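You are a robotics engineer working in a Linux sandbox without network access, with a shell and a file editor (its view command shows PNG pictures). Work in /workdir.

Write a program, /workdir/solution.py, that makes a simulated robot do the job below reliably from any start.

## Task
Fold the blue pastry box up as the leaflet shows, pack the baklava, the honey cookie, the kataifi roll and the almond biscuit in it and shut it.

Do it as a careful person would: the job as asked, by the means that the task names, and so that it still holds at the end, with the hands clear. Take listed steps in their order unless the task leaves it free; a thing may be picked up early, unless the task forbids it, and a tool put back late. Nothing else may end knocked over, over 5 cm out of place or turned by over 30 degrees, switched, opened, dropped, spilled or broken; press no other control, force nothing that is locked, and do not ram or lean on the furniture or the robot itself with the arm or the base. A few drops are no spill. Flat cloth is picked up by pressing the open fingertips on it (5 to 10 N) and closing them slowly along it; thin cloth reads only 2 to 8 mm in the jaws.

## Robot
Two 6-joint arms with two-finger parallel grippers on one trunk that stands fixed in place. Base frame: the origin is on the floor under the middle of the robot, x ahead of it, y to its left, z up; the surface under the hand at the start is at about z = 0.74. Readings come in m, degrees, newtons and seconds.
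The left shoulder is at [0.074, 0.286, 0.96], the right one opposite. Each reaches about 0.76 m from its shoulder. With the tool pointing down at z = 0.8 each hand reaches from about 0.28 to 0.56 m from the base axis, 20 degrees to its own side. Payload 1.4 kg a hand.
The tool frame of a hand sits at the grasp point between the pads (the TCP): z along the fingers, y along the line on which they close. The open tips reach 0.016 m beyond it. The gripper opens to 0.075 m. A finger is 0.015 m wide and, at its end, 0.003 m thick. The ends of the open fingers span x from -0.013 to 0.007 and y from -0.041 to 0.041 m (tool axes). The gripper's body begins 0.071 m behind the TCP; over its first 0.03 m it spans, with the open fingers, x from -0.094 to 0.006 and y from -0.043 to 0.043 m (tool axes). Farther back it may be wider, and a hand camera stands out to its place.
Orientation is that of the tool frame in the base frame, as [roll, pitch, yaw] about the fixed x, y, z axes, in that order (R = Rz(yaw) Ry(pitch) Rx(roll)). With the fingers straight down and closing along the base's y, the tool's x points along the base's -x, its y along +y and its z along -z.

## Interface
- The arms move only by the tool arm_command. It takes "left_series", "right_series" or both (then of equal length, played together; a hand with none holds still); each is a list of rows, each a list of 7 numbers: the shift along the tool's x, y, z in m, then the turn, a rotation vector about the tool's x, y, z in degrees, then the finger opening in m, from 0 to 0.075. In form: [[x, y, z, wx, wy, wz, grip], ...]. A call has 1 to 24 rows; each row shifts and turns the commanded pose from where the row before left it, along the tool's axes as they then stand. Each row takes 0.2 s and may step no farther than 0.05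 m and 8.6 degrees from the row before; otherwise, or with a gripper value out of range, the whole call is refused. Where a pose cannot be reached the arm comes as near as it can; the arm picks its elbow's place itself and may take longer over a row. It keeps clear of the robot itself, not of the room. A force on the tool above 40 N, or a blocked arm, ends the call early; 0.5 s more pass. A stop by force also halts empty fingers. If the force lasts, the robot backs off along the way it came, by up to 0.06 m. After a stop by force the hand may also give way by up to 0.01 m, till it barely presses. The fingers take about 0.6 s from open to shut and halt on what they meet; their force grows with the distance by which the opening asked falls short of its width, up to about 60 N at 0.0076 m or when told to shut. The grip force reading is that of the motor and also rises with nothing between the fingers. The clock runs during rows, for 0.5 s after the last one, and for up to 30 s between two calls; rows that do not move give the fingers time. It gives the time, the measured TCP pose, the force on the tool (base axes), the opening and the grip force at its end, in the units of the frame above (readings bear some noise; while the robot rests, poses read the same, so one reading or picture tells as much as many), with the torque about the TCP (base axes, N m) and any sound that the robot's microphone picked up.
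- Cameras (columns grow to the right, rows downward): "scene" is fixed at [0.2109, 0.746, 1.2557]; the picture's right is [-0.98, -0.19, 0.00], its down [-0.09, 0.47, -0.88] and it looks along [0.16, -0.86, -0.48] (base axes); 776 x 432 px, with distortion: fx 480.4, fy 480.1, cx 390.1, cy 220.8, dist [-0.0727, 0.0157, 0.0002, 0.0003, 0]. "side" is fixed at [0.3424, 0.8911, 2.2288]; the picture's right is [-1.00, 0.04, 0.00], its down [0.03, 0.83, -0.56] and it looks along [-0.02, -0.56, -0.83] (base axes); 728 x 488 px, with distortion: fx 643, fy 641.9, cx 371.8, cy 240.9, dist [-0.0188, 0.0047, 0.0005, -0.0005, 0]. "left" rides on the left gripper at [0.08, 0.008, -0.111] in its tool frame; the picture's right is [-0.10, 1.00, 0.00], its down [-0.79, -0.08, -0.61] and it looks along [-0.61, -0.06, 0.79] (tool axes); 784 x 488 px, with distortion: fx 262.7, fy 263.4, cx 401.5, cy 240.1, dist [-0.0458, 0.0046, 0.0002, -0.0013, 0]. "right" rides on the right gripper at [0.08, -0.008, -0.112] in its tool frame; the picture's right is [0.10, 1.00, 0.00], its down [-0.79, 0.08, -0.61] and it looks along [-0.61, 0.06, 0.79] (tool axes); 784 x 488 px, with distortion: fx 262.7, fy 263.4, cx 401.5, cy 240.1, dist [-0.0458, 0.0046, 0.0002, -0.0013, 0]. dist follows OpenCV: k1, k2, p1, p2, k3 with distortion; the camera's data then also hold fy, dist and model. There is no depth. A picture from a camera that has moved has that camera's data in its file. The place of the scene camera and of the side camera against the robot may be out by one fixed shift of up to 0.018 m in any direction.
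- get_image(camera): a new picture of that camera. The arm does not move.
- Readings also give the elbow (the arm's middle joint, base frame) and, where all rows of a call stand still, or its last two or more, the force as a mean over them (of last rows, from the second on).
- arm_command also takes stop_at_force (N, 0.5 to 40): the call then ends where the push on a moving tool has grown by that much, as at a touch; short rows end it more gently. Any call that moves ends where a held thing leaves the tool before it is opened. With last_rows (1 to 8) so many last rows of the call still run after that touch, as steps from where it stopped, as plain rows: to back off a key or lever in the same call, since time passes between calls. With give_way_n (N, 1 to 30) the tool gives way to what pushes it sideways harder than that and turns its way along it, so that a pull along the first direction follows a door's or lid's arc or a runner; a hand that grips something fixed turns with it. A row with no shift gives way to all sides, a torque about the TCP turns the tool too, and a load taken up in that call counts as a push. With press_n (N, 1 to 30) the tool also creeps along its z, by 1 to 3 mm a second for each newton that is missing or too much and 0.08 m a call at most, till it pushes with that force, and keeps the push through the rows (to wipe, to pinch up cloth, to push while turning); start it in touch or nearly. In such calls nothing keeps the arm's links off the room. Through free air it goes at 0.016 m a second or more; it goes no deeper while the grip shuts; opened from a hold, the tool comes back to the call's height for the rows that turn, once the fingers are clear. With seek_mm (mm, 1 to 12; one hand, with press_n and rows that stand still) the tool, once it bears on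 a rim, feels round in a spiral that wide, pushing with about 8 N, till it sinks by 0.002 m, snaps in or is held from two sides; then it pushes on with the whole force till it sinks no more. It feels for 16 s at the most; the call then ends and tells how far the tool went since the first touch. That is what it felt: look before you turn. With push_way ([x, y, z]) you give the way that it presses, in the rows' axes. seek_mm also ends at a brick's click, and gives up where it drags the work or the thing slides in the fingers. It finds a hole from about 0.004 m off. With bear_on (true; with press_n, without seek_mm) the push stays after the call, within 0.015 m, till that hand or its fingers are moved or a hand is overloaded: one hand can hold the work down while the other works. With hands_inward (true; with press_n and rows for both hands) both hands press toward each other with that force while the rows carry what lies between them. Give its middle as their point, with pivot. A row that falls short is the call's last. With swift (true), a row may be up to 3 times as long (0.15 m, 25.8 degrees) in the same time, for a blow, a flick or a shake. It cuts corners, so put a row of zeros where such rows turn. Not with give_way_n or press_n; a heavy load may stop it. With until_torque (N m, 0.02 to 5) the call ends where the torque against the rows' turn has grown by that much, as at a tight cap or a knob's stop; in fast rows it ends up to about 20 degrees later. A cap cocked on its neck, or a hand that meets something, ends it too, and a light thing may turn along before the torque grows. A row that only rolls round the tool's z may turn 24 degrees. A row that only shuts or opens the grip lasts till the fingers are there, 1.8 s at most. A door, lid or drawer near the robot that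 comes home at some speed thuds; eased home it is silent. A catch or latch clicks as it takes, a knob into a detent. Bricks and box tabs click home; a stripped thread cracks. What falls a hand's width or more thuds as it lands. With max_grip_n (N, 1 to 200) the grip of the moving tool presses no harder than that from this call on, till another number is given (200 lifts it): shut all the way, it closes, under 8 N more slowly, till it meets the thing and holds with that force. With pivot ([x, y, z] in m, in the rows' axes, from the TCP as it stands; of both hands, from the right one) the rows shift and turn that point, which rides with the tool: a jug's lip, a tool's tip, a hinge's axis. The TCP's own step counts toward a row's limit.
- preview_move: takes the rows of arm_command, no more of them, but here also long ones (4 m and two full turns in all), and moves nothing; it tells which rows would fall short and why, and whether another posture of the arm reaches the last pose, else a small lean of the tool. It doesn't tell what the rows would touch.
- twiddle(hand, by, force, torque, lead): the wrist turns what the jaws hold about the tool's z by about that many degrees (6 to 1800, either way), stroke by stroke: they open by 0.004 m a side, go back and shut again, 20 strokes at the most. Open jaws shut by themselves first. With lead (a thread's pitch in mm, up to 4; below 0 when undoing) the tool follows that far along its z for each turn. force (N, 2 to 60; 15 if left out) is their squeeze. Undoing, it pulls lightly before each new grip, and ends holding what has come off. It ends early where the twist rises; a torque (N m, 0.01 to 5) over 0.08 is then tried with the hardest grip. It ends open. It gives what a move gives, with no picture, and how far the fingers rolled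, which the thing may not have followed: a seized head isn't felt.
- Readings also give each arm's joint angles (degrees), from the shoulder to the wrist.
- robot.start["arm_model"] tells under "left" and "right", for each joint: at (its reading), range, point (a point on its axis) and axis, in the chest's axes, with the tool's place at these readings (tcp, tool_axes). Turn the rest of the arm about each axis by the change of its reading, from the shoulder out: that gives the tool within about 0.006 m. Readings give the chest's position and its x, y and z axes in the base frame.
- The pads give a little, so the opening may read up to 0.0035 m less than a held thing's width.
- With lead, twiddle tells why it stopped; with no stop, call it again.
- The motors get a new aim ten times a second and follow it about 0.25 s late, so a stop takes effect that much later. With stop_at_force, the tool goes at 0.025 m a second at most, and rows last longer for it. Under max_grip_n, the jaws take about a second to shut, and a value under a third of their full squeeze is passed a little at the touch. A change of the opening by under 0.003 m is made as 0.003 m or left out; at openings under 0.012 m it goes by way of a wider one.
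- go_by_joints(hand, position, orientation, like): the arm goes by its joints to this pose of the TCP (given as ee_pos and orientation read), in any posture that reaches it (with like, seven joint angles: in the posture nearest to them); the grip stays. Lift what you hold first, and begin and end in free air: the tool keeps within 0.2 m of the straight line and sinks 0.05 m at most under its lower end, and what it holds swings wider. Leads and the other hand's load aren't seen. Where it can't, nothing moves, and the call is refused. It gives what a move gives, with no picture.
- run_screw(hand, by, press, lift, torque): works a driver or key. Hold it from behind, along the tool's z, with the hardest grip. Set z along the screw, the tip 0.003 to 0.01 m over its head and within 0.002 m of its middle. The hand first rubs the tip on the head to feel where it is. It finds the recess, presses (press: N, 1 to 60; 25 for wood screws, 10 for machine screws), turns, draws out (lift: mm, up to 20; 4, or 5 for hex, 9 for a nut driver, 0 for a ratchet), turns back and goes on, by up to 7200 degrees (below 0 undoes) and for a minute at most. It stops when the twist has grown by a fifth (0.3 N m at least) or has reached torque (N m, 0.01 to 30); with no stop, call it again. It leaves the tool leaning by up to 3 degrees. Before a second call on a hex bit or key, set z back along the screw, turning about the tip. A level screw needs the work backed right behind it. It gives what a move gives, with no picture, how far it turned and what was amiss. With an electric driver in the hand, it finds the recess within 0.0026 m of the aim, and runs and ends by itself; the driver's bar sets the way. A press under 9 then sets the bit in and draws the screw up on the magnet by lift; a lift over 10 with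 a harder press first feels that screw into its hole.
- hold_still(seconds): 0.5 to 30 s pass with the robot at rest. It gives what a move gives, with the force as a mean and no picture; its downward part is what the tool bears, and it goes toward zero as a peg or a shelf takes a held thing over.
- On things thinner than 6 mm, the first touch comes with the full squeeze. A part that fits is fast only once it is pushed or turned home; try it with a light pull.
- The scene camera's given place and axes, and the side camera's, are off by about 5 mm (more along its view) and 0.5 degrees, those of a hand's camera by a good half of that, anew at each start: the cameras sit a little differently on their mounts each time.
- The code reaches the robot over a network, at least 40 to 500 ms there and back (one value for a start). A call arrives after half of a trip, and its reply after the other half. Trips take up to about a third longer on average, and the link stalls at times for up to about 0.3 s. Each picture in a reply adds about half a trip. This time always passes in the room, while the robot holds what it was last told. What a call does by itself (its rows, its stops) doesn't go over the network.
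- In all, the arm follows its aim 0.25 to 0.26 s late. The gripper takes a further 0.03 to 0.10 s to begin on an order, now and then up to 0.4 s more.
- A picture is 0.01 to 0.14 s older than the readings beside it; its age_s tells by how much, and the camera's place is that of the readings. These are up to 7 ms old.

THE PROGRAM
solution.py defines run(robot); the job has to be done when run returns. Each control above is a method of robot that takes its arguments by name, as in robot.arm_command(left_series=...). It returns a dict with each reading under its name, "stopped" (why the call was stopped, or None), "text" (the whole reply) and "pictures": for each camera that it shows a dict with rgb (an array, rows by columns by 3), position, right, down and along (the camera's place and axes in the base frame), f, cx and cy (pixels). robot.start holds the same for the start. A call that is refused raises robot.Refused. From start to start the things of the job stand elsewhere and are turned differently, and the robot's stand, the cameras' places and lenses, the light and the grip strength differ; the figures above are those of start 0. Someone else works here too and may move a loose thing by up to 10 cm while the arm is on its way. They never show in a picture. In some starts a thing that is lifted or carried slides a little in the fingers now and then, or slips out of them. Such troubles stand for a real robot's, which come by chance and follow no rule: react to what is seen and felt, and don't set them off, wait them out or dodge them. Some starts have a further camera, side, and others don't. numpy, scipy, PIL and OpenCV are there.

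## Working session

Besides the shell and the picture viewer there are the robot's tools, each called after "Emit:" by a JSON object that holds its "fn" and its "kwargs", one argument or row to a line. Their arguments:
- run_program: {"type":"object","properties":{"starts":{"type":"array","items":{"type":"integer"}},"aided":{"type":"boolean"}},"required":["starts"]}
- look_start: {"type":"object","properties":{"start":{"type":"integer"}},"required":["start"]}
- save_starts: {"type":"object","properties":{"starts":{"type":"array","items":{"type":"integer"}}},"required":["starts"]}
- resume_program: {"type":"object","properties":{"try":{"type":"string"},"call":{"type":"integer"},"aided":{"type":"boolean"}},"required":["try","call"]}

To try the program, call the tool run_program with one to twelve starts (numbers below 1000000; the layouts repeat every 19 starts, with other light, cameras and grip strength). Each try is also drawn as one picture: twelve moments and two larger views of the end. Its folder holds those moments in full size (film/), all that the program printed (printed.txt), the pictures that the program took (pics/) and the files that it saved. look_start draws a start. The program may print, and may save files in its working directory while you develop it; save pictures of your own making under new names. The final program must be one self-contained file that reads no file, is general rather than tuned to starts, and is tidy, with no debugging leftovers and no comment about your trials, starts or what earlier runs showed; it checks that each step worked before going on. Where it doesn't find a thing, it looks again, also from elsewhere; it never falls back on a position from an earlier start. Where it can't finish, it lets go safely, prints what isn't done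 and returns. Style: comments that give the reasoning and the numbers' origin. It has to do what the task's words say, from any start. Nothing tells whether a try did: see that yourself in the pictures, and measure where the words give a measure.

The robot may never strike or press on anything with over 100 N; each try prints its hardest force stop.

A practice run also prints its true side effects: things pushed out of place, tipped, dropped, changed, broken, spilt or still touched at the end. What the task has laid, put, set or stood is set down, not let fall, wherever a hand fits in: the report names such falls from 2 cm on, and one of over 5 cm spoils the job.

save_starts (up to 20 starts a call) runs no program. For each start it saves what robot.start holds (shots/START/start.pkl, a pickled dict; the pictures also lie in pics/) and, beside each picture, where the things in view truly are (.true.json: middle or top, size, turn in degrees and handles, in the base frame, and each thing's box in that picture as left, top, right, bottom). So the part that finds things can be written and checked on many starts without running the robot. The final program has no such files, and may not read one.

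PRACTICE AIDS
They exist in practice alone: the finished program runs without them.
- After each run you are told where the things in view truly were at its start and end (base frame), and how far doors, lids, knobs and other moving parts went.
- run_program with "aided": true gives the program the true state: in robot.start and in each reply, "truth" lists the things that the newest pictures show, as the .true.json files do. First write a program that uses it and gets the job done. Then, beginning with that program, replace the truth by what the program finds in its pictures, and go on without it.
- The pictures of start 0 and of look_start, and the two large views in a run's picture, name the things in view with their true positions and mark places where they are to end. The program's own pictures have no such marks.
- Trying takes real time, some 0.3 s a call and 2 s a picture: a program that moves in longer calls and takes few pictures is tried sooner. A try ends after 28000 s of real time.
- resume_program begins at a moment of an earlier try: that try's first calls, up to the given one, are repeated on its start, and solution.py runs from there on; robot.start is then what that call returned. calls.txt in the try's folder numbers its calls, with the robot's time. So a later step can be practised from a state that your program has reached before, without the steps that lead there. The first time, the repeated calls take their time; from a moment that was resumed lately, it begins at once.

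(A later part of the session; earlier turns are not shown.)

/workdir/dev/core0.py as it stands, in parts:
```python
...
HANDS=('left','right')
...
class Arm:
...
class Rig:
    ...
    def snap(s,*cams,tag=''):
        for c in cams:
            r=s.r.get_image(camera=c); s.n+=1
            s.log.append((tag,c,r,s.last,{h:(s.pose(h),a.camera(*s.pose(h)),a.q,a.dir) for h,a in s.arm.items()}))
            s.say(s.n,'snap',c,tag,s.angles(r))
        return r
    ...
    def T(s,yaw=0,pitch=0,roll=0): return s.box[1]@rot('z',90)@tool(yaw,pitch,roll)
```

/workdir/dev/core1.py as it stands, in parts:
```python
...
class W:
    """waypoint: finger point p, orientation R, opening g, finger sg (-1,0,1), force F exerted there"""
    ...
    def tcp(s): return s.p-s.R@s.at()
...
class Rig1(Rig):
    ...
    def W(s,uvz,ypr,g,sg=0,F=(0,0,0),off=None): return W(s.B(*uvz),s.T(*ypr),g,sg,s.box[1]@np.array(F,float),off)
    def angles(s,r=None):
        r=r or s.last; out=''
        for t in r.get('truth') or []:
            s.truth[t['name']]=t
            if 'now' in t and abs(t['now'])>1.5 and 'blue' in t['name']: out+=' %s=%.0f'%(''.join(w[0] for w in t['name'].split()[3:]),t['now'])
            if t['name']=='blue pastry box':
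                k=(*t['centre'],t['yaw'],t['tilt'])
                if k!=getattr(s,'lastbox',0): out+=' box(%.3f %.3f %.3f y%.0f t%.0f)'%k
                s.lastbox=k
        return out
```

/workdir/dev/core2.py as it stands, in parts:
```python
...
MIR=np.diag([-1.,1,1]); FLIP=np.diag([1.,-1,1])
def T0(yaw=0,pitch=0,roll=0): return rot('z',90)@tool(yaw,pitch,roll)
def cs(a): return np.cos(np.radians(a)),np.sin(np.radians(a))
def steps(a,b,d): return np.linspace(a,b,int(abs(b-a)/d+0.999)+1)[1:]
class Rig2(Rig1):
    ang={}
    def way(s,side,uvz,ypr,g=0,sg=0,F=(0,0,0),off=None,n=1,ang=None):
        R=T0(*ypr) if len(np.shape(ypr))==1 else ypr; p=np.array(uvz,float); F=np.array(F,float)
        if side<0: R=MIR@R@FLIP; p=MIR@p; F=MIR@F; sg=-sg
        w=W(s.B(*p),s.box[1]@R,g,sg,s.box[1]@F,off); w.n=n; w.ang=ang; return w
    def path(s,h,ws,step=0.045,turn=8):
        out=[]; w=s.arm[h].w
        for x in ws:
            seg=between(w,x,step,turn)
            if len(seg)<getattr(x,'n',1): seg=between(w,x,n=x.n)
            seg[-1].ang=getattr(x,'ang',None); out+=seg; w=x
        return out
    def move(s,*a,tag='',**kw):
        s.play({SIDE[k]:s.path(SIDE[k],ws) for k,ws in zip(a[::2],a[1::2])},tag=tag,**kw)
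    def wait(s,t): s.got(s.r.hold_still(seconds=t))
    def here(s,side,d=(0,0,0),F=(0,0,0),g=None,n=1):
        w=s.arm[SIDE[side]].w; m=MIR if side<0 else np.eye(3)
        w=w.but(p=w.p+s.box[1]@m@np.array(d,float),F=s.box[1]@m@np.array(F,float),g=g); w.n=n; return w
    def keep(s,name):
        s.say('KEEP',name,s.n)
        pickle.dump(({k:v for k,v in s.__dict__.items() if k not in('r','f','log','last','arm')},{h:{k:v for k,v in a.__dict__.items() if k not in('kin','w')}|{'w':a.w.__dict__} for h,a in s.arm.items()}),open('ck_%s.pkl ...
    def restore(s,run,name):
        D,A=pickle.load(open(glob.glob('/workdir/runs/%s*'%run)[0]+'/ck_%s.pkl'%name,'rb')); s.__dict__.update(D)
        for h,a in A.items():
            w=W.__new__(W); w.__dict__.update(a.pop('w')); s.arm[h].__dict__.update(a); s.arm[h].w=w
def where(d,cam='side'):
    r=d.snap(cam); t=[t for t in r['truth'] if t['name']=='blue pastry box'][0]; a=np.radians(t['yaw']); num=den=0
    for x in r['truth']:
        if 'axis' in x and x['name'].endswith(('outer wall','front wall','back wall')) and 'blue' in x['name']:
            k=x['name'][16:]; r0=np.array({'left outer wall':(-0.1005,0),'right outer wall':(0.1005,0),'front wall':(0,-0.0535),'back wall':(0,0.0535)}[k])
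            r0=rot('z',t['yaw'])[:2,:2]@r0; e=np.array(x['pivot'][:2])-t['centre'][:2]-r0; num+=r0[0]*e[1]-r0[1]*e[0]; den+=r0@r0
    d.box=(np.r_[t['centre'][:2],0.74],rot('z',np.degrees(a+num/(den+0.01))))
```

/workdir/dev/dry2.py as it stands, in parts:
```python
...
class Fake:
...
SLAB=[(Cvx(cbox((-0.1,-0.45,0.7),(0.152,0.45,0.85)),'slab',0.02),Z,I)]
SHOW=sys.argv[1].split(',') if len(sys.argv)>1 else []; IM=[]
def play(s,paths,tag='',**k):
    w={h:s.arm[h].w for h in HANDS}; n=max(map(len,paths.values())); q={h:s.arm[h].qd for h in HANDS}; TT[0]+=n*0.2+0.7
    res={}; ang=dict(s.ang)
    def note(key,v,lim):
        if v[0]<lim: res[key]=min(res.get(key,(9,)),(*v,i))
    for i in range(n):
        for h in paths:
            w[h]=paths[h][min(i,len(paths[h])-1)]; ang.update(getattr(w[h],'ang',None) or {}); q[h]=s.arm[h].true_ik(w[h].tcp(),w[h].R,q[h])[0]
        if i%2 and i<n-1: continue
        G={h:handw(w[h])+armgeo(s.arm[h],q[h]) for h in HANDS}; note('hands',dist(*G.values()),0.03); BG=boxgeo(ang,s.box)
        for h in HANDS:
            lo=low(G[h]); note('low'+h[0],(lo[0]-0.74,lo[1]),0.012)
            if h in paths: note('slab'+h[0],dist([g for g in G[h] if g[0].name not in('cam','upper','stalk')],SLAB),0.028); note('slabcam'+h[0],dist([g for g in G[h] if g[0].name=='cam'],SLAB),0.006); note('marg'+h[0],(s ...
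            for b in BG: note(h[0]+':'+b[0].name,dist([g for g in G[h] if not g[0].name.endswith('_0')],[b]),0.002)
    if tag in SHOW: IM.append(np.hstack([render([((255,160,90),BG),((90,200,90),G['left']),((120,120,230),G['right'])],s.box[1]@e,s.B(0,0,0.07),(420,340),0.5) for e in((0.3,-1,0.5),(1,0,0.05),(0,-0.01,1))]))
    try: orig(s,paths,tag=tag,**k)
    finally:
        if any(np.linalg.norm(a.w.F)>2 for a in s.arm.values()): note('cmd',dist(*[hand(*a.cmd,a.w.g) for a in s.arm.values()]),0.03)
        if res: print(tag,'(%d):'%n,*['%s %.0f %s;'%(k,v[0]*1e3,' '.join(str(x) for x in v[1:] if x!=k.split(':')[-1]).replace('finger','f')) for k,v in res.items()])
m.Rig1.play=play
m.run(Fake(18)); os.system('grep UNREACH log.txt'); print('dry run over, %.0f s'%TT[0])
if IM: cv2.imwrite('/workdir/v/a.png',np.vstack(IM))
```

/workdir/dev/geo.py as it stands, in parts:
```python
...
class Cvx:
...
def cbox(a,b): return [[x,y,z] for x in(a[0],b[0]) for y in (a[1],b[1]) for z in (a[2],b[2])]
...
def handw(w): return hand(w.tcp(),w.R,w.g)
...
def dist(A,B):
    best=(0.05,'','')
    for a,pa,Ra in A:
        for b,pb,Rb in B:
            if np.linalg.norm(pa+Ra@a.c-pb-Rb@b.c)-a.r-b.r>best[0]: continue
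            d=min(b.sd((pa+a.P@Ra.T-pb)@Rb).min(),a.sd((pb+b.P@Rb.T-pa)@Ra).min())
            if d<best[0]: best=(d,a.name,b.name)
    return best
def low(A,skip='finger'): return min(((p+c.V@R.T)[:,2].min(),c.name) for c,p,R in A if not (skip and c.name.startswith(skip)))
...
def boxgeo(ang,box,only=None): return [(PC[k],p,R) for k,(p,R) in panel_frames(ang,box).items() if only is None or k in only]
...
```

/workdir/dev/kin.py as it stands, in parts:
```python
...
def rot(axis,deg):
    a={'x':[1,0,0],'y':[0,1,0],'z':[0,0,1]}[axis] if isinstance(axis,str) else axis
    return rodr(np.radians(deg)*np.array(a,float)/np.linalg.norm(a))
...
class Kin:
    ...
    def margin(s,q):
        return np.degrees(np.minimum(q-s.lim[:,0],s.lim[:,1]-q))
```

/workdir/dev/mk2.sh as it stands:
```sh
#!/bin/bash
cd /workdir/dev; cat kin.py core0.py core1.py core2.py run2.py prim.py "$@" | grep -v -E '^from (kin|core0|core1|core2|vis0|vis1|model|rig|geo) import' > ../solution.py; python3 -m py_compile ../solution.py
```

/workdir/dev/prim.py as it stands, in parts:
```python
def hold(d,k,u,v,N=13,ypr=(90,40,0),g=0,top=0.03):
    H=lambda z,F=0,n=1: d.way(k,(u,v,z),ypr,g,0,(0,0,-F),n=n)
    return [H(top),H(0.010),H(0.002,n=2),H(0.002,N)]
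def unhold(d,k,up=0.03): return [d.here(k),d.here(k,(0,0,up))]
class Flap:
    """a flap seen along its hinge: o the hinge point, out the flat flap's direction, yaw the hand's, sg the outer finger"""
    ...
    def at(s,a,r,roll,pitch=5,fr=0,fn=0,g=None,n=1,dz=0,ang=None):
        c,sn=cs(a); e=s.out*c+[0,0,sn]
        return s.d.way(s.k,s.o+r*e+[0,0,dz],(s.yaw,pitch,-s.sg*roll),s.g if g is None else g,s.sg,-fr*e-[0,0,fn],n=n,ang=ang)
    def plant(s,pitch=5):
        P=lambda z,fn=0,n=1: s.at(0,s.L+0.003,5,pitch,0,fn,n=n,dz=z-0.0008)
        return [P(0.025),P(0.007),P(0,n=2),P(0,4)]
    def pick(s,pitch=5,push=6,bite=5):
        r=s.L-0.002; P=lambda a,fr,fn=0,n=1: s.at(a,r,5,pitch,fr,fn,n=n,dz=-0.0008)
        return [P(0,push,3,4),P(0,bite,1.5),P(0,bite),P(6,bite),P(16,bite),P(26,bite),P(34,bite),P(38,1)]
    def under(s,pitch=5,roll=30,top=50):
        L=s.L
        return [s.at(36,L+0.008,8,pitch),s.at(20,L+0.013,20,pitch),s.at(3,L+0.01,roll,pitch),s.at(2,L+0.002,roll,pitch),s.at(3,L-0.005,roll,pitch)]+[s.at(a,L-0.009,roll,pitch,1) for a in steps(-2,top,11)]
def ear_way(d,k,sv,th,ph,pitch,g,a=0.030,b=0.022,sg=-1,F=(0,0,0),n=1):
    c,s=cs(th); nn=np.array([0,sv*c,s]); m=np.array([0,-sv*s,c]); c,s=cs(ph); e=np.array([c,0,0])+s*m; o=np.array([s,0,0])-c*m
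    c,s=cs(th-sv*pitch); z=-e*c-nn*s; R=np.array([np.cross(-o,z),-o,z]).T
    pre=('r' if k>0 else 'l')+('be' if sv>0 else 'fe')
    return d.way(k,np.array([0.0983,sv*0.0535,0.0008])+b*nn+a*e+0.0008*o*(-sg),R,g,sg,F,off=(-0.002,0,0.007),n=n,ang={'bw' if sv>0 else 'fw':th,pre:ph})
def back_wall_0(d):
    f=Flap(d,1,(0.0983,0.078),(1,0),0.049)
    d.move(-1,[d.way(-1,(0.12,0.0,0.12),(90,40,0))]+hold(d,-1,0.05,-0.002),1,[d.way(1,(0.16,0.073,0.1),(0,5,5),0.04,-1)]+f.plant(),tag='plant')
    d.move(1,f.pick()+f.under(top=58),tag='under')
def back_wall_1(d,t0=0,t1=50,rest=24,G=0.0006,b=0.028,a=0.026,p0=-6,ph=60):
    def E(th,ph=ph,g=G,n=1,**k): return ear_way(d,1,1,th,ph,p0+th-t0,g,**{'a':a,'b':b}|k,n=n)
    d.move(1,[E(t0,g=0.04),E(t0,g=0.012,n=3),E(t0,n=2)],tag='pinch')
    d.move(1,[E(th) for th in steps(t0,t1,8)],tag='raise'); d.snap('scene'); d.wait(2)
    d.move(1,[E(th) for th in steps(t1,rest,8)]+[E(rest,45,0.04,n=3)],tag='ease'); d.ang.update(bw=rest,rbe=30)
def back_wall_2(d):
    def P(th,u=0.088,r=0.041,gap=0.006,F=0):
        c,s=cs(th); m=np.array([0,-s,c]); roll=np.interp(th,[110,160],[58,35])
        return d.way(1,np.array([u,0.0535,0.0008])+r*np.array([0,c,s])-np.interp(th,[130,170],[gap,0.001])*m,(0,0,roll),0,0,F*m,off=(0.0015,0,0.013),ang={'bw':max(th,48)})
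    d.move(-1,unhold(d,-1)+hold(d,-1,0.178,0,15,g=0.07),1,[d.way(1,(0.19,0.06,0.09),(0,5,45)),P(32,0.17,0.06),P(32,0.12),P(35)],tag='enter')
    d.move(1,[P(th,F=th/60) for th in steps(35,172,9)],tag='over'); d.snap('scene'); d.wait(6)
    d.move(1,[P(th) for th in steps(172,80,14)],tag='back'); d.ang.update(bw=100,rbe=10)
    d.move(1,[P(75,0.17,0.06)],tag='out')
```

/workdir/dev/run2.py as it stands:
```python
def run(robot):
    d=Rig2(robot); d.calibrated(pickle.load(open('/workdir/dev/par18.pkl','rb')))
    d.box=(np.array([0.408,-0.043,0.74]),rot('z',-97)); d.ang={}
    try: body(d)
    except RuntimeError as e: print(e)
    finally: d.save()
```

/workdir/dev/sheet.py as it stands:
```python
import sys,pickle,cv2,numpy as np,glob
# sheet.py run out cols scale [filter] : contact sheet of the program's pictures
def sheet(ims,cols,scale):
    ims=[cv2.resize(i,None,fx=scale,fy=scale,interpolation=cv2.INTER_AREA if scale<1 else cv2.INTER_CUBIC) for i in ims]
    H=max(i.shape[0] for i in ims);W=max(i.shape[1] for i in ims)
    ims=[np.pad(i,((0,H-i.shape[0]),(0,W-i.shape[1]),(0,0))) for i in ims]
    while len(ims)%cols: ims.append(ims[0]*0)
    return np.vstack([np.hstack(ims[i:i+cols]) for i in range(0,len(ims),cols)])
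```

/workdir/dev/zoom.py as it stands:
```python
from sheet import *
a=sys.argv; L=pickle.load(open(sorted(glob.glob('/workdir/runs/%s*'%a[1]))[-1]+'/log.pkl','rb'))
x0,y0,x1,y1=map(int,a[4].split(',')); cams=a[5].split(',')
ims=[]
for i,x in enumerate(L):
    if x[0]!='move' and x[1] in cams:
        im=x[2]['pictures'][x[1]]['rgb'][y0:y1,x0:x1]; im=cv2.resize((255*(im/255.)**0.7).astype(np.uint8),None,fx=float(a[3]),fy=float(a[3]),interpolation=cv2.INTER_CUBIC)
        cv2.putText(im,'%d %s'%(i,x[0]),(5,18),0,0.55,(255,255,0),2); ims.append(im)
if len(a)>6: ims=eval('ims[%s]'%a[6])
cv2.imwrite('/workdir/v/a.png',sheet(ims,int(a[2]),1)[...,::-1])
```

```bash
cd /workdir/dev; cat ../runs/038*/log.txt; python3 zoom.py 038 3 1.0 150,20,560,330 scene
```

```text
4 pinch r [111  81  22] e [-1 -1 -1] F [ 1 -1  1] w1  rbe=60
5 raise r [113  54  33] e [ 1 -1 -4] F [-2  3 -3] w1  box(0.407 -0.043 0.741 y-98 t0) rbe=60 bw=49
6 snap scene   rbe=60 bw=49
8 ease r [118  67  26] e [ 1 -5 -3] F [0 0 0] w40  rbe=49 bw=21
9 snap scene   rbe=49 bw=21
KEEP b1 9
10 pinch r [114  69  31] e [ 2 -1 -2] F [ 1 -3  1] w1  box(0.408 -0.043 0.741 y-98 t0) rbe=60 bw=22
11 raise r [113  38  30] e [ 1 -1 -3] F [-1  3 -3] w1  box(0.407 -0.044 0.741 y-98 t0) rbe=60 bw=73
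12 snap scene   rbe=60 bw=73
14 ease r [118  62  32] e [ 1 -1 -1] F [ 0 -3 -1] w40  rbe=54 bw=34
15 snap scene   rbe=54 bw=34
KEEP b11 15
16 off r [152  44  58] e [ 1  1 -3] F [0 3 0] w30  rbe=33 bw=34
17 enter l [-180   -2    0] e [-2 -2 -2] F [-1 -4 20] w70  box(0.404 -0.032 0.741 y-96 t0) rbe=33
17 enter r [88 90 18] e [ 0 -1 -1] F [ 1  3 -2] w0  rbe=33
18 over r [96  5  3] e [ 8 -8 -5] F [3 2 6] w0  box(0.403 -0.032 0.741 y-96 t0) rbe=67
19 snap scene   rbe=67
21 back r [87 52 37] e [ -1 -15  -3] F [ 0 -2  0] w0  box(0.411 -0.033 0.751 y-94 t4) liw=2 rbe=73
22 out r [170  74  56] e [ 0 -1 -1] F [-2 -5  1] w0  box(0.412 -0.034 0.741 y-93 t0) rbe=38
23 snap scene   rbe=38
24 snap side   rbe=38
KEEP b2 24
```

```bash
cd /workdir/runs/038*; ls film; cat calls.txt | cut -c1-100 | tail -12
```

```text
00_0s.png
01_5s.png
02_11s.png
03_16s.png
04_20s.png
05_25s.png
06_31s.png
07_39s.png
08_39s.png
09_46s.png
10_49s.png
11_49s.png
13 27.8 s hold_still
14 30.4 s arm_command
15 30.5 s get_image
16 31.6 s arm_command
17 35.2 s arm_command
18 39.0 s arm_command
19 39.1 s get_image
20 45.7 s hold_still
21 47.8 s arm_command
22 48.8 s arm_command
23 48.9 s get_image
24 49.0 s get_image
```

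View /workdir/runs/038_start18/film.png

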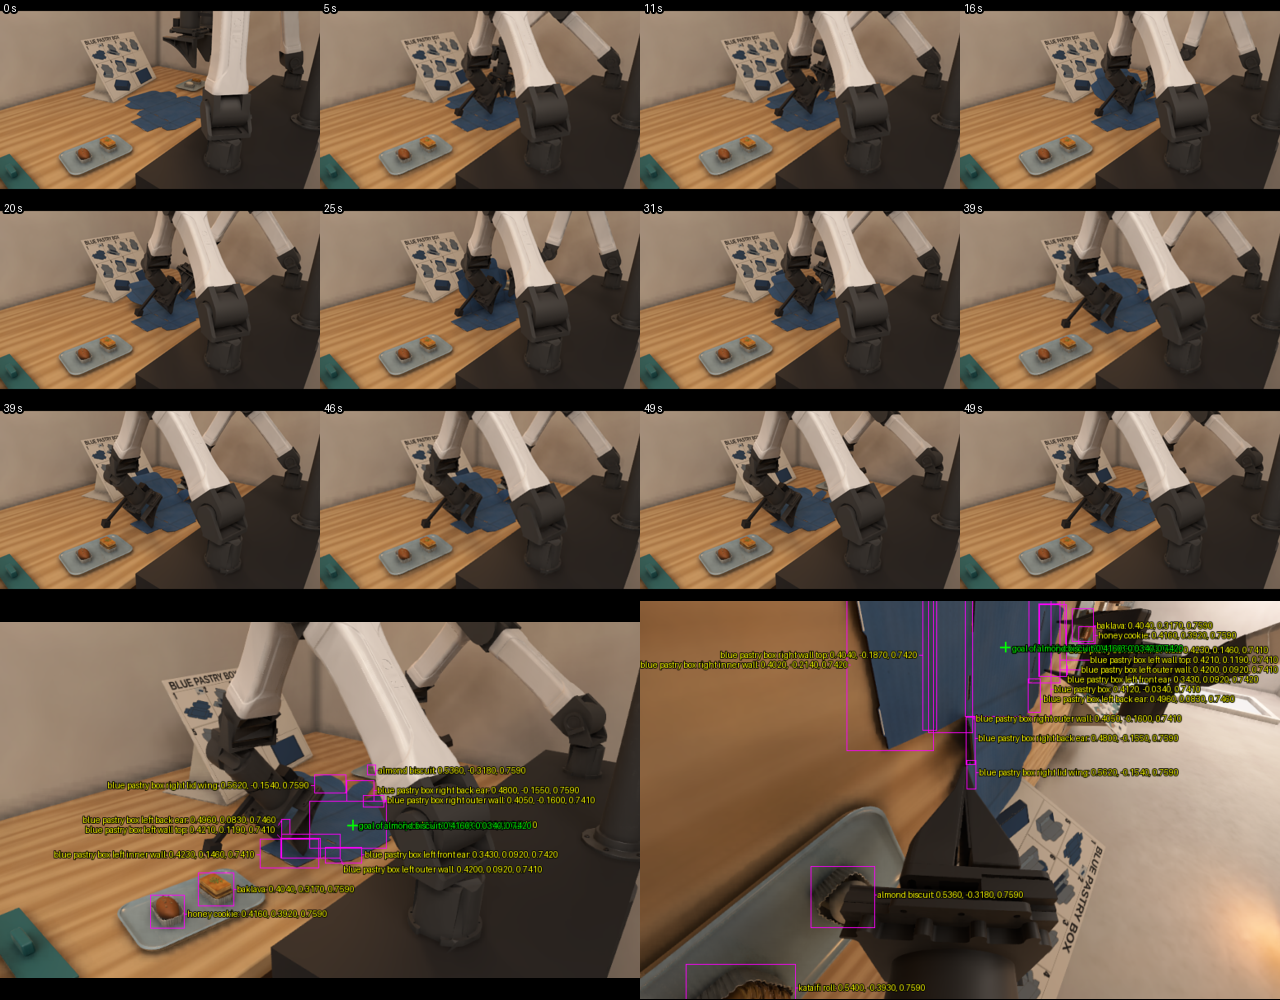

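```bash
cd /workdir/dev; cat reach.py; cat > opt.py <<'E'
"""search hand orientations for clearance and reach, box at the standard pose"""
from geo import *
from core2 import T0,cs,steps,MIR,FLIP
import itertools
ST=pickle.load(open('/workdir/shots/18/start.pkl','rb')); ARM={h:Arm(ST,h) for h in HANDS}
def mkbox(x=0.385,y=0,yaw=-90): return (np.array([x,y,0.74]),rot('z',yaw))
BOX=mkbox(); I3=np.eye(3); Z3=np.zeros(3)
SLAB=[(Cvx(cbox((-0.1,-0.45,0.7),(0.152,0.45,0.85)),'slab',0.02),Z3,I3)]
def way(uvz,R,g=0,sg=0,off=None,box=None,side=1):
    box=box or BOX; R=T0(*R) if len(np.shape(R))==1 else R; p=np.array(uvz,float)
    if side<0: R=MIR@R@FLIP; p=MIR@p; sg=-sg
    return W(box[0]+box[1]@p,box[1]@R,g,sg,off=off)
def ik(w,h='right'):
    a=ARM[h]; q0=np.radians([20 if h=='right' else -20,45,90,30,80,0.]); q0[0]=np.arctan2(w.p[1]-a.kin.pt[0][1],w.p[0]-a.kin.pt[0][0])*(1 if h=='right' else -1)
    best=(-99,None)
    for j6 in(0,1.4,-1.4):
        q0[5]=j6; q,e=a.kin.ik(w.tcp(),w.R,q0); m=a.kin.margin(q).min() if e<1e-3 else -50
        if m>best[0]: best=(m,q)
        if m>3: break
    return best
def clear(w,ang,only=None,skip=('_0',),box=None):
    G=[g for g in handw(w) if not g[0].name.endswith(skip)]
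    return dist(G,boxgeo(ang,box or BOX,only)),low(handw(w))[0]-0.74
E
cat > o1.py <<'E'
from opt import *
for th in(30,50,75,100,130,168):
    c,s=cs(th); m=np.array([0,-s,c]); p=np.array([0.088,0.0535,0.0008])+0.039*np.array([0,c,s])-0.004*m; out=[]
    for ypr in itertools.product((-90,-75,-60,-45,-30,-15,0,20),(-45,-35,-25,-15,-5,5),(0,15,25,35,45,55,62)):
        w=way(p,ypr,off=(0.0015,0,0.013)); lo=low(handw(w))[0]-0.74
        if lo<0.006: continue
        d=clear(w,{'bw':th,'rbe':30 if th<100 else 5},('l','rlw','tf'))[0]
        if d[0]<0.0: continue
        mg=min(ik(way(p,ypr,off=(0.0015,0,0.013),box=mkbox(0.385,y)))[0] for y in(-0.08,0.08))
        if mg>3: out.append((round(d[0]*1e3),round(lo*1e3),round(mg),ypr))
    print(th,len(out),sorted(out,key=lambda x:-min(x[0],x[1]))[:7])
E
time python3 o1.py
```

```text
from geo import *
st=pickle.load(open('../shots/18/start.pkl','rb')); k=Kin(st,'right')
print('chest',st['chest position'],np.degrees(k.lim).round())
def ok(p,R):
    az=np.arctan2(p[1]+0.3,p[0]-0.06); best=-99
    for q4 in (60,0):
        yaw=np.arctan2(-R[1,0],-R[0,0]); q,e=k.ik(p,R,np.radians([np.degrees(az),50,90,q4,90,np.clip(np.degrees(az-yaw),-110,110)]))
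        if e<1e-3: best=max(best,k.margin(q).min())
    return best
ys=np.arange(0.25,-0.46,-0.05); xs=np.arange(0.65,0.19,-0.05); blocks=[]
for ypr in eval(sys.argv[1]) if (sys:=__import__('sys')) else 0:
    R=tool(*ypr); L=[('%s'%(ypr,)).ljust(20)]
    for x in xs: L.append('%.2f '%x+''.join('#' if m>8 else '+' if m>1.5 else '.' for m in [ok(np.array([x,y,0.74])-R@TIP,R) for y in ys]))
    blocks.append(L)
for i in range(0,len(blocks),6):
    for rows in zip(*blocks[i:i+6]): print('  '.join(rows))
    print(*['y:   .25  0    -.25 ']*6,sep='  ')
30 65 [(13, 11, 7, (-90, 5, 62)), (10, 11, 10, (-75, 5, 62)), (9, 14, 12, (-75, -5, 55)), (9, 22, 18, (-75, 5, 55)), (9, 11, 17, (-60, 5, 62)), (8, 12, 6, (-75, -15, 45)), (8, 51, 13, (-75, 5, 35))]
50 57 [(9, 22, 6, (-90, 5, 62)), (8, 22, 10, (-75, 5, 62)), (7, 9, 5, (-75, -15, 55)), (7, 14, 9, (-75, -5, 62)), (7, 33, 18, (-75, 5, 55)), (6, 40, 11, (-75, -5, 45)), (6, 25, 12, (-75, -5, 55))]
75 39 [(7, 31, 5, (-90, 5, 62)), (5, 8, 5, (-75, -15, 62)), (5, 24, 8, (-75, -5, 62)), (5, 31, 9, (-75, 5, 62)), (4, 18, 5, (-75, -15, 55)), (4, 35, 11, (-75, -5, 55)), (4, 42, 17, (-75, 5, 55))]
100 51 [(4, 25, 3, (-15, -35, 25)), (4, 32, 8, (0, -25, 35)), (4, 19, 11, (0, -25, 45)), (4, 37, 3, (20, -5, 55)), (3, 26, 12, (-60, -45, 0)), (3, 7, 8, (-30, -45, 25)), (3, 14, 13, (-15, -35, 35))]
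130 109 [(9, 37, 8, (0, -25, 25)), (9, 43, 5, (20, -15, 35)), (9, 29, 4, (20, -15, 45)), (8, 19, 18, (-60, -45, 0)), (8, 40, 27, (-60, -35, 0)), (8, 61, 34, (-60, -25, 0)), (8, 40, 13, (-45, -35, 0))]
168 138 [(16, 61, 13, (-15, -15, 0)), (15, 61, 24, (-30, -15, 0)), (14, 61, 34, (-45, -15, 0)), (14, 41, 13, (-30, -25, 0)), (14, 28, 24, (-15, -25, 15)), (14, 79, 28, (-15, -5, 0)), (14, 47, 25, (0, -15, 15))]
real	0m5.865s
user	0m6.029s
sys	0m0.016s
```

```bash
cd /workdir/dev; cat > o1.py <<'E'
from opt import *
for th in(30,50,75,100,130,168):
    c,s=cs(th); m=np.array([0,-s,c]); p=np.array([0.089,0.0535,0.0008])+0.039*np.array([0,c,s])-(0.007 if th<100 else 0.004)*m; out=[]
    for ypr in itertools.product((-90,-75,-60,-45,-30,-15,0,20),(-45,-35,-25,-15,-5,5),(0,15,25,35,45,55,62)):
        w=way(p,ypr,off=(0.0015,0,0.013)); lo=low(handw(w))[0]-0.74
        if lo<0.004: continue
        ang={'bw':th,'rbe':33 if th<100 else 15 if th<120 else 3}
        d=clear(w,ang,('l','rlw','tf'))[0]; d2=clear(w,ang,('bw','rbe'))[0]
        if d[0]<-0.004 or d2[0]<-0.001: continue
        mg=min(ik(way(p,ypr,off=(0.0015,0,0.013),box=mkbox(0.385,y)))[0] for y in(-0.08,0.08))
        if mg>2: out.append((round(d[0]*1e3),round(d2[0]*1e3),round(lo*1e3),round(mg),ypr))
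    print(th,len(out),sorted(out,key=lambda x:-min(x[0],x[2]))[:7])
E
time python3 o1.py
```

```text
30 28 [(11, -1, 19, 3, (-90, 5, 55)), (13, -1, 8, 7, (-90, 5, 62)), (5, -1, 49, 13, (-75, 5, 35)), (4, -1, 62, 12, (-75, 5, 25)), (3, -1, 74, 11, (-75, 5, 15)), (1, 0, 88, 11, (-75, 5, 0)), (0, 0, 74, 28, (-60, 5, 15))]
50 5 [(8, -1, 20, 6, (-90, 5, 62)), (0, -1, 86, 11, (-75, 5, 15)), (-3, 0, 100, 11, (-75, 5, 0)), (-3, -1, 86, 27, (-60, 5, 15)), (-4, 0, 86, 43, (-45, 5, 15))]
75 21 [(4, -1, 31, 5, (-90, 5, 62)), (3, 2, 15, 4, (0, -25, 45)), (2, 1, 11, 6, (-15, -35, 35)), (2, -1, 7, 25, (-15, -15, 62)), (1, -1, 31, 26, (0, 5, 62)), (0, 1, 59, 13, (0, -15, 25)), (0, 1, 46, 21, (0, -15, 35))]
100 69 [(4, 4, 26, 12, (-60, -45, 0)), (4, 4, 47, 3, (-45, -35, 0)), (4, 2, 25, 3, (-15, -35, 25)), (4, 3, 32, 8, (0, -25, 35)), (4, 2, 19, 11, (0, -25, 45)), (4, 2, 5, 12, (0, -25, 55)), (4, 3, 37, 3, (20, -5, 55))]
130 123 [(9, 6, 19, 18, (-60, -45, 0)), (9, 8, 37, 9, (0, -25, 25)), (9, 8, 43, 5, (20, -15, 35)), (9, 7, 29, 4, (20, -15, 45)), (8, 8, 40, 27, (-60, -35, 0)), (8, 7, 9, 22, (-45, -45, 15)), (8, 9, 40, 13, (-45, -35, 0))]
168 144 [(16, 15, 61, 14, (-15, -15, 0)), (15, 14, 61, 24, (-30, -15, 0)), (14, 12, 61, 34, (-45, -15, 0)), (14, 10, 41, 13, (-30, -25, 0)), (14, 9, 28, 24, (-15, -25, 15)), (14, 15, 79, 28, (-15, -5, 0)), (14, 15, 79, 24, (0, -5, 0))]
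real	0m7.291s
user	0m7.436s
sys	0m0.048s
```

```bash
cd /workdir/dev; cat > o1.py <<'E'
from opt import *
TH=(33,45,60,80,100)
out=[]
for ypr in itertools.product((-75,-60,-45,-30,-15,0),(-45,-38,-30,-22,-15,-5),(0,10,20,30,40,50,58)):
    res=[]
    for th in TH:
        c,s=cs(th); m=np.array([0,-s,c]); p=np.array([0.091,0.0535,0.0008])+0.040*np.array([0,c,s])-0.009*m
        w=way(p,ypr,off=(0.0015,0,0.013)); lo=low(handw(w),None)[0]-0.74
        if lo<0.002: break
        ang={'bw':th,'rbe':58 if th<70 else 33}
        d=clear(w,ang,('l','rlw','tf'))[0]; d2=clear(w,ang,('bw','rbe'),skip=('zz',))[0]
        if d[0]<-0.003 or d2[0]<-0.0005: break
        mg=min(ik(way(p,ypr,off=(0.0015,0,0.013),box=mkbox(0.385,y)))[0] for y in(-0.08,0.0,0.06)) if th in(33,100) else 99
        if mg<2: break
        res.append((round(d[0]*1e3),round(d2[0]*1e3),round(lo*1e3),round(mg)))
    if len(res)>=2: print(ypr,res)
E
time python3 o1.py
```

```text
real	0m0.711s
user	0m0.894s
sys	0m0.020s
```

```bash
cd /workdir/dev; cat > o1.py <<'E'
from opt import *
TH=(33,45,60,80,100)
out=[]
for ypr in itertools.product((-75,-60,-45,-30,-15,0),(-45,-38,-30,-22,-15,-5),(0,10,20,30,40,50,58)):
    res=[]
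    for th in TH:
        c,s=cs(th); m=np.array([0,-s,c])
        for gap in(6,8,10,12,14,16,18,20):
            p=np.array([0.092,0.0535,0.0008])+0.040*np.array([0,c,s])-gap*1e-3*m
            w=way(p,ypr,off=(0.0015,0,0.013)); ang={'bw':th,'rbe':58 if th<70 else 33}
            d=clear(w,ang,('l','rlw','tf'))[0]; d2=clear(w,ang,('bw','rbe'),skip=('zz',))[0]
            if d[0]>0 and d2[0]>0: break
        else: break
        lo=low(handw(w),None)[0]-0.74
        if lo<0.001: break
        mg=min(ik(way(p,ypr,off=(0.0015,0,0.013),box=mkbox(0.385,y)))[0] for y in(-0.08,0.0,0.06)) if th in(33,100) else 99
        if mg<2: break
        res.append((gap,round(d[0]*1e3),round(lo*1e3),round(mg)))
    if len(res)>=2: print(ypr,res)
E
time python3 o1.py
```

```text
(-30, -5, 50) [(20, 5, 1, 43), (20, 3, 10, 99), (16, 0, 23, 99)]
(-15, -5, 58) [(14, 3, 3, 31), (14, 4, 12, 99), (12, 3, 22, 99), (10, 0, 31, 99), (8, 1, 34, 31)]
real	0m5.026s
user	0m5.192s
sys	0m0.028s
```

```bash
cd /workdir/dev; python3 - <<'E'
s=open('prim.py').read()
i=s.index("def back_wall_2")
s=s[:i]+'''def wall_push(d,th,u=0.088,r=0.040,gap=0.004,F=0,ang=None):
    c,s=cs(th); m=np.array([0,-s,c]); I=lambda *y:np.interp(th,[60,100,130,165],y)
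    return d.way(1,np.array([u,0.0535,0.0008])+r*np.array([0,c,s])-gap*m,(-15,I(-5,-12,-12,-10),I(56,48,30,12)),0,0,F*m,off=(0.0015,0,0.013),ang=ang or {'bw':max(th,44),'rbe':I(40,33,5,2)})
def back_wall_2(d):
    P=lambda *a,**k:wall_push(d,*a,**k)
    d.move(-1,unhold(d,-1)+hold(d,-1,0.178,0,15,g=0.07),1,[P(44,0.20,0.05,-0.02),P(20,0.17,gap=0.002)],tag='hold')
    d.move(1,[P(20,0.12,gap=0.002),P(20,0.094,gap=0.002),P(35,0.091)],tag='enter'); d.snap('scene')
    for a,b in((35,95),(95,115),(115,135),(135,170)): d.move(1,[P(th,F=th/45) for th in steps(a,b,9)],tag='over'); d.snap('scene')
    d.wait(6)
    d.move(1,[P(th) for th in steps(170,80,14)],tag='back'); d.ang.update(bw=100,rbe=10)
    d.move(1,[P(75,0.17,0.05)],tag='out')
'''
open('prim.py','w').write(s)
s=open('core1.py').read()
s=s.replace("""            s.truth[t['name']]=t
            if 'now' in t and abs(t['now'])>1.5""","""            s.truth[t['name']]=t
            if t['name'].endswith('left back ear') and not any(x['name'].endswith('back wall') for x in r['truth']):
                e=s.box[1].T@(np.array(t['centre'])-s.box[0]); out+=' ~bw=%.0f'%np.degrees(np.arctan2(e[2]-0.0008,e[1]-0.0535))
            if 'now' in t and abs(t['now'])>1.5""")
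open('core1.py','w').write(s)
E
cat > e22.py <<'E'
def body(d):
    if 'Fake' in str(d.r): back_wall_0(d); back_wall_1(d)
    else: d.restore('038','b11')
    back_wall_1(d,35,88,44); d.keep('b12')
    d.move(1,[ear_way(d,1,1,44,45,3,0.03,a=0.075,b=0.03,sg=0)],tag='off')
    back_wall_2(d); d.snap('scene','side'); d.keep('b2')
E
./mk2.sh e22.py; python3 dry2.py
```

```text
pinch (7): r:rbe -1 f1_1 6;
raise (7): r:rbe -1 f1_1 4;
ease (7): r:rbe -1 f1_1 2;
pinch (9): r:rbe -1 f1_1 8; r:rlw -1 f-1_4 4;
raise (7): r:rbe -1 f1_1 4; r:rlw -1 f-1_4 2;
ease (9): r:rbe -1 f1_1 4; r:rlw -3 f-1_4 8;
hold (15): lowr 8 body 8;
enter (4): lowr 8 body 0; r:bw 0 f1_1 3; r:rbe -2 f1_1 3; r:rlw 2 f1_2 3;
over (7): r:bw -1 f1_1 4; r:rbe -3 f-1_1 2; r:rlw -6 body 4; r:l 1 f1_1 6;
over (3): r:bw -1 f-1_1 0; r:l 2 f1_1 0; r:rbe -0 f-1_1 0; r:rlw -1 f-1_1 0;
over (3): r:bw 2 f-1_1 0;
back (7): r:bw -2 f1_1 6; r:l 2 f1_1 4; r:rbe -2 f-1_1 6; r:rlw -7 body 6;
dry run over, 50 s
```

Emit:
{"fn": "resume_program", "kwargs": {
  "try": "038_start18",
  "call": 15,
  "aided": true
}}

```text
start 18: the program ran to its end; ended at 63 s after 22 calls; force stops 0; side effects: sweet box left inner is still touched; picture: runs/039_start18/film.png
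truly, at the start (base frame, m): blue pastry box middle [0.408, -0.043, 0.741], turned -97.0 degrees; baklava middle [0.404, 0.317, 0.759], turned -5.0 degrees; blue pastry box inside top [0.412, -0.043, 0.742], turned -97.0 degrees; honey cookie middle [0.416, 0.392, 0.759], turned -12.0 degrees; kataifi roll middle [0.54, -0.393, 0.759], turned -2.0 degrees; almond biscuit middle [0.536, -0.318, 0.759], turned 5.0 degrees; blue pastry box right front ear middle [0.316, -0.153, 0.741], turned to -0.0 degrees (shut 90.0, open 0.0); blue pastry box right outer wall middle [0.392, -0.168, 0.741], turned to 0.0 degrees (shut 90.0, open 0.0); blue pastry box front wall middle [0.331, -0.033, 0.741], turned to 0.0 degrees (shut 90.0, open 0.0); blue pastry box right wall top middle [0.388, -0.195, 0.741], turned to 0.0 degrees (shut 90.0, open 0.0); blue pastry box left front ear middle [0.348, 0.088, 0.741], turned to -0.0 degrees (shut 90.0, open 0.0); blue pastry box right inner wall middle [0.385, -0.221, 0.741], turned to 0.0 degrees (shut 90.0, open 0.0); blue pastry box right back ear middle [0.469, -0.173, 0.741], turned to 0.0 degrees (shut 90.0, open 0.0); blue pastry box left outer wall middle [0.424, 0.082, 0.741], turned to 0.0 degrees (shut 90.0, open 0.0); blue pastry box left wall top middle [0.428, 0.109, 0.741], turned to 0.0 degrees (shut 90.0, open 0.0); blue pastry box back wall middle [0.486, -0.053, 0.741], turned to -0.0 degrees (shut 90.0, open 0.0)
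truly, at the end (base frame, m): blue pastry box middle [0.397, -0.044, 0.741], turned -101.0 degrees; baklava middle [0.404, 0.317, 0.759], turned -5.0 degrees; blue pastry box inside top [0.401, -0.044, 0.742], turned -101.0 degrees; honey cookie middle [0.416, 0.392, 0.759], turned -12.0 degrees; kataifi roll middle [0.541, -0.358, 0.759], turned -3.0 degrees; almond biscuit middle [0.555, -0.247, 0.759], turned -4.0 degrees; blue pastry box left inner wall middle [0.431, 0.134, 0.741], turned to 0.7 degrees (shut 90.0, open 0.0); blue pastry box left wall top middle [0.426, 0.107, 0.741], turned to -0.7 degrees (shut 90.0, open 0.0); blue pastry box left outer wall middle [0.421, 0.08, 0.741], turned to -0.0 degrees (shut 90.0, open 0.0); blue pastry box right back ear middle [0.434, -0.17, 0.767], turned to 33.9 degrees (shut 90.0, open 0.0); blue pastry box right lid wing middle [0.515, -0.162, 0.806], turned to -81.9 degrees (shut 90.0, open 0.0); blue pastry box left back ear middle [0.488, 0.063, 0.758], turned to -0.8 degrees (shut 90.0, open 0.0); blue pastry box left front ear middle [0.344, 0.09, 0.742], turned to 1.4 degrees (shut 90.0, open 0.0); blue pastry box right inner wall middle [0.364, -0.221, 0.742], turned to 1.0 degrees (shut 90.0, open 0.0); blue pastry box right wall top middle [0.369, -0.194, 0.741], turned to 0.9 degrees (shut 90.0, open 0.0); blue pastry box right outer wall middle [0.374, -0.167, 0.741], turned to 0.0 degrees (shut 90.0, open 0.0)
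truly, parts that move: blue pastry box right front ear turns from 90 (shut) to 0 (open) degrees: -0 at the start, -0 to -0 on the way, -0 at the end; blue pastry box right outer wall turns from 90 (shut) to 0 (open) degrees: 0 at the start, -5.4 to 0 on the way, 0 at the end; blue pastry box front wall turns from 90 (shut) to 0 (open) degrees: 0 at the start, 0 to 0.1 on the way, 0 at the end; blue pastry box right wall top turns from 90 (shut) to 0 (open) degrees: 0 at the start, 0 to 2.5 on the way, 0.9 at the end; blue pastry box left front ear turns from 90 (shut) to 0 (open) degrees: -0 at the start, -0 to 1.9 on the way, 1.4 at the end; blue pastry box right inner wall turns from 90 (shut) to 0 (open) degrees: 0 at the start, 0 to 1 on the way, 1 at the end; blue pastry box right back ear turns from 90 (shut) to 0 (open) degrees: 0 at the start, 0 to 60.4 on the way, 33.9 at the end; blue pastry box left outer wall turns from 90 (shut) to 0 (open) degrees: 0 at the start, -0.1 to 2 on the way, -0 at the end
```

```bash
cd /workdir/dev; cat ../runs/039*/log.txt | grep -v snap; python3 zoom.py 039 4 0.9 200,40,560,330 scene
```

```text
16 pinch r [115  64  36] e [3 0 1] F [ 1 -3  0] w1  box(0.408 -0.044 0.741 y-98 t0) rbe=60 bw=34
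17 raise r [113  31  28] e [ 1 -1 -1] F [0 2 1] w1  rbe=60 bw=86
20 ease r [118  60  33] e [ 0 -2  0] F [ 0 -4  1] w40  rbe=54 bw=41
KEEP b12 20
21 off r [152  36  59] e [ 1 -2 -1] F [0 3 0] w29  rbe=34 bw=41
22 hold l [-179   -2    0] e [-1 -2 -2] F [-1 -1 20] w70  rbe=34 ~bw=39
22 hold r [172  99  21] e [2 8 9] F [ 1 -2  3] w0  rbe=34 ~bw=39
23 enter r [94 96 21] e [3 8 0] F [ 1  3 -1] w0  rbe=34 bw=41
25 over r [92 62 43] e [4 8 2] F [0 0 0] w0  box(0.407 -0.044 0.746 y-98 t3) rbe=34 low=2 rlw=-11 lfe=2 bw=84
27 over r [94 49 36] e [ 6  9 -2] F [1 5 0] w0  box(0.406 -0.044 0.743 y-98 t1) rbe=34 rlw=-52 row=-5 bw=100
29 over r [93 47 33] e [ 5 19  1] F [4 2 4] w0  box(0.405 -0.044 0.743 y-98 t1) rbe=34 rlw=-78 row=-5 rwt=2 bw=100
31 over r [92 45 12] e [ 4 30  0] F [3 4 5] w0  box(0.400 -0.044 0.741 y-100 t0) rbe=34 rlw=-138 bw=93
34 back r [87 65 37] e [-1  1 -2] F [ 0 -1  1] w0  box(0.397 -0.043 0.753 y-101 t5) liw=2 rbe=34 lwt=2 low=2 rlw=-82 bw=62
35 out r [170  69  50] e [ 0 -1  2] F [-1 -4  1] w0  box(0.397 -0.043 0.741 y-101 t0) rbe=34 rlw=-82 ~bw=53
KEEP b2 37
```

View /workdir/v/a.png

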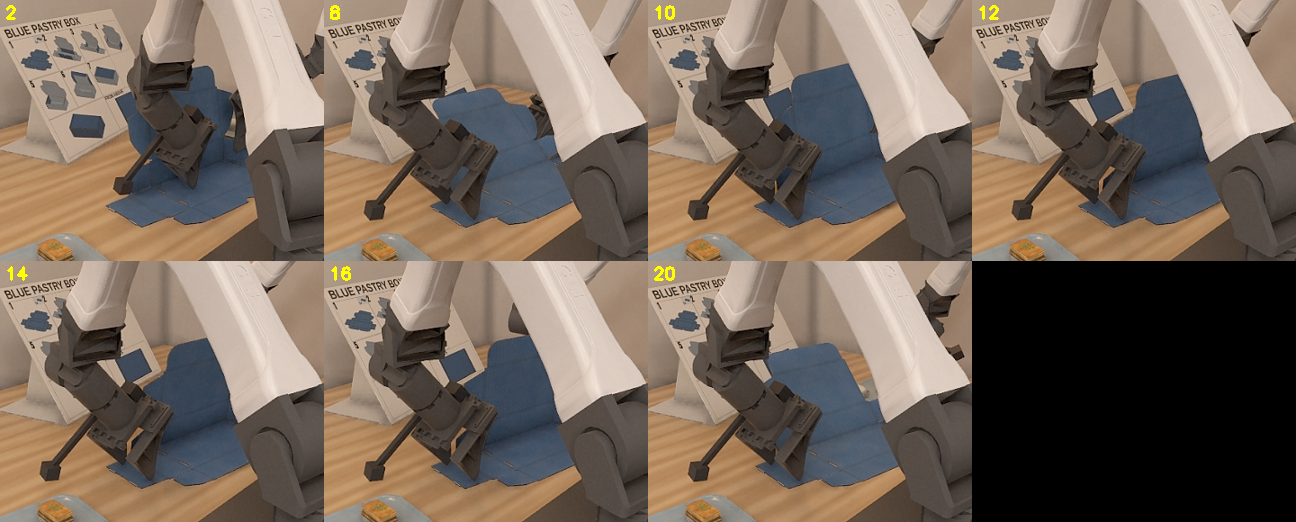

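```bash
cd /workdir/dev; python3 - <<'E'
s=open('dry2.py').read()
s=s.replace("SHOW=sys","""def dishes(box): return [(DISH[k],box[0],box[1]) for k in(0,1)]
DISH=[Cvx(cbox((k*0.225,-0.15,0),(k*0.45,0.2,0.034)),'dish',0.03) for k in(1,-1)]
SHOW=sys""")
s=s.replace("            for b in BG:","            note('dish'+h[0],dist(G[h],dishes(s.box)),0.006)\n            for b in BG:")
s=s.replace("m.run(Fake(18))","m.DRY=True; m.run(Fake(18))")
s=s.replace("    if tag in SHOW","    s.ang=ang\n    if tag in SHOW")
s=s.replace("        if res: print","        if res and not getattr(m,'QUIET',0): print")
open('dry2.py','w').write(s)
s=open('core2.py').read()
s=s.replace("class Rig2","DRY=False\nclass Rig2")
s=s.replace("    def restore(s,run,name):\n","    def restore(s,run,name):\n        if DRY: print('resume',run,'call',pickle.load(open(glob.glob('/workdir/runs/%s*'%run)[0]+'/ck_%s.pkl'%name,'rb'))[0]['n'])\n")
open('core2.py','w').write(s)
s=open('prim.py').read()
i=s.index("def wall_push")
s=s[:i]+'''def front_wall(d):
    f=Flap(d,1,(0.05,-0.0535),(0,-1),0.0496,0.035)
    d.move(-1,unhold(d,-1)+hold(d,-1,0.03,0.035,14),1,[d.way(1,(0.14,-0.03,0.10),(45,15,10),0.035,1),d.way(1,(0.06,-0.106,0.06),(90,8,-5),0.035,1)]+f.plant(8),tag='plant')
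    d.move(1,f.pick(8),tag='pick'); d.snap('scene')
    f.o[0]=0.075
    d.move(1,f.under(25,28,top=50),tag='under'); d.snap('scene')
    A=lambda a,r=0.038,F=0,**k: f.at(a,r,np.interp(a,[90,170],[28,15]),32,ang={'fw':a},**k)
    def P(a,F):
        w=A(a); c,s=cs(a); w.F=d.box[1]@np.array([0,s,c])*F; return w
    d.move(1,[P(a,a/45) for a in steps(50,172,10)],tag='over'); d.snap('scene'); d.wait(4)
    d.move(1,[P(a,max(0,a-100)/30) for a in steps(172,95,15)]+[A(90,0.065)],tag='back'); d.snap('scene')
'''
open('prim.py','w').write(s)
E
cat > e22.py <<'E'
def body(d):
    d.restore('039','b12')
    d.move(1,[ear_way(d,1,1,44,45,3,0.03,a=0.075,b=0.03,sg=0)],tag='off'); where(d)
    front_wall(d); d.keep('f')
E
./mk2.sh e22.py; python3 dry2.py
```

```text
resume 039 call 20
plant (15): hands 13 f-1_3 f-1_3 6; cmd 20 body body 14;
pick (12): hands 19 body f-1_3 11; cmd 22 f-1_3 f-1_3 11;
under (13): hands 24 body f-1_3 0;
over (13): r:fw 2 f1_1 0; hands 14 f-1_3 f-1_3 8; cmd 23 f-1_3 f1_3 12;
back (7): hands 14 f-1_3 f-1_3 2;
dry run over, 21 s
```

```bash
cd /workdir/dev; sed -i 's/hold(d,-1,0.03,0.035,14),1,\[d.way(1,(0.14,-0.03,0.10),(45,15,10),0.035,1),d.way(1,(0.06,-0.106,0.06),(90,8,-5),0.035,1)\]/hold(d,-1,0.045,0.042,15,(90,42,0)),1,[d.way(1,(0.16,-0.08,0.10),(45,20,10),0.035,1),d.way(1,(0.09,-0.106,0.06),(90,12,-5),0.035,1)]/; s/(0.05,-0.0535),(0,-1)/(0.055,-0.0535),(0,-1)/; s/f.o\[0\]=0.075/f.o[0]=0.082/; s/\[28,15\]),32/[28,18]),38/' prim.py;  ./mk2.sh e22.py; python3 dry2.py
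```

```text
resume 039 call 20
pick (12): hands 24 body f-1_3 11; cmd 26 f-1_3 f-1_3 11;
over (14): r:fw 2 f1_1 2; dishr -2 cam dish 13;
back (7): dishr 5 cam dish 0;
dry run over, 21 s
```

```bash
cd /workdir/dev; sed -i 's/\[28,18\]),38/[28,18]),33/' prim.py;  ./mk2.sh e22.py; python3 dry2.py
```

```text
resume 039 call 20
pick (12): hands 24 body f-1_3 11; cmd 26 f-1_3 f-1_3 11;
over (13): r:fw 1 f1_1 0;
dry run over, 21 s
```

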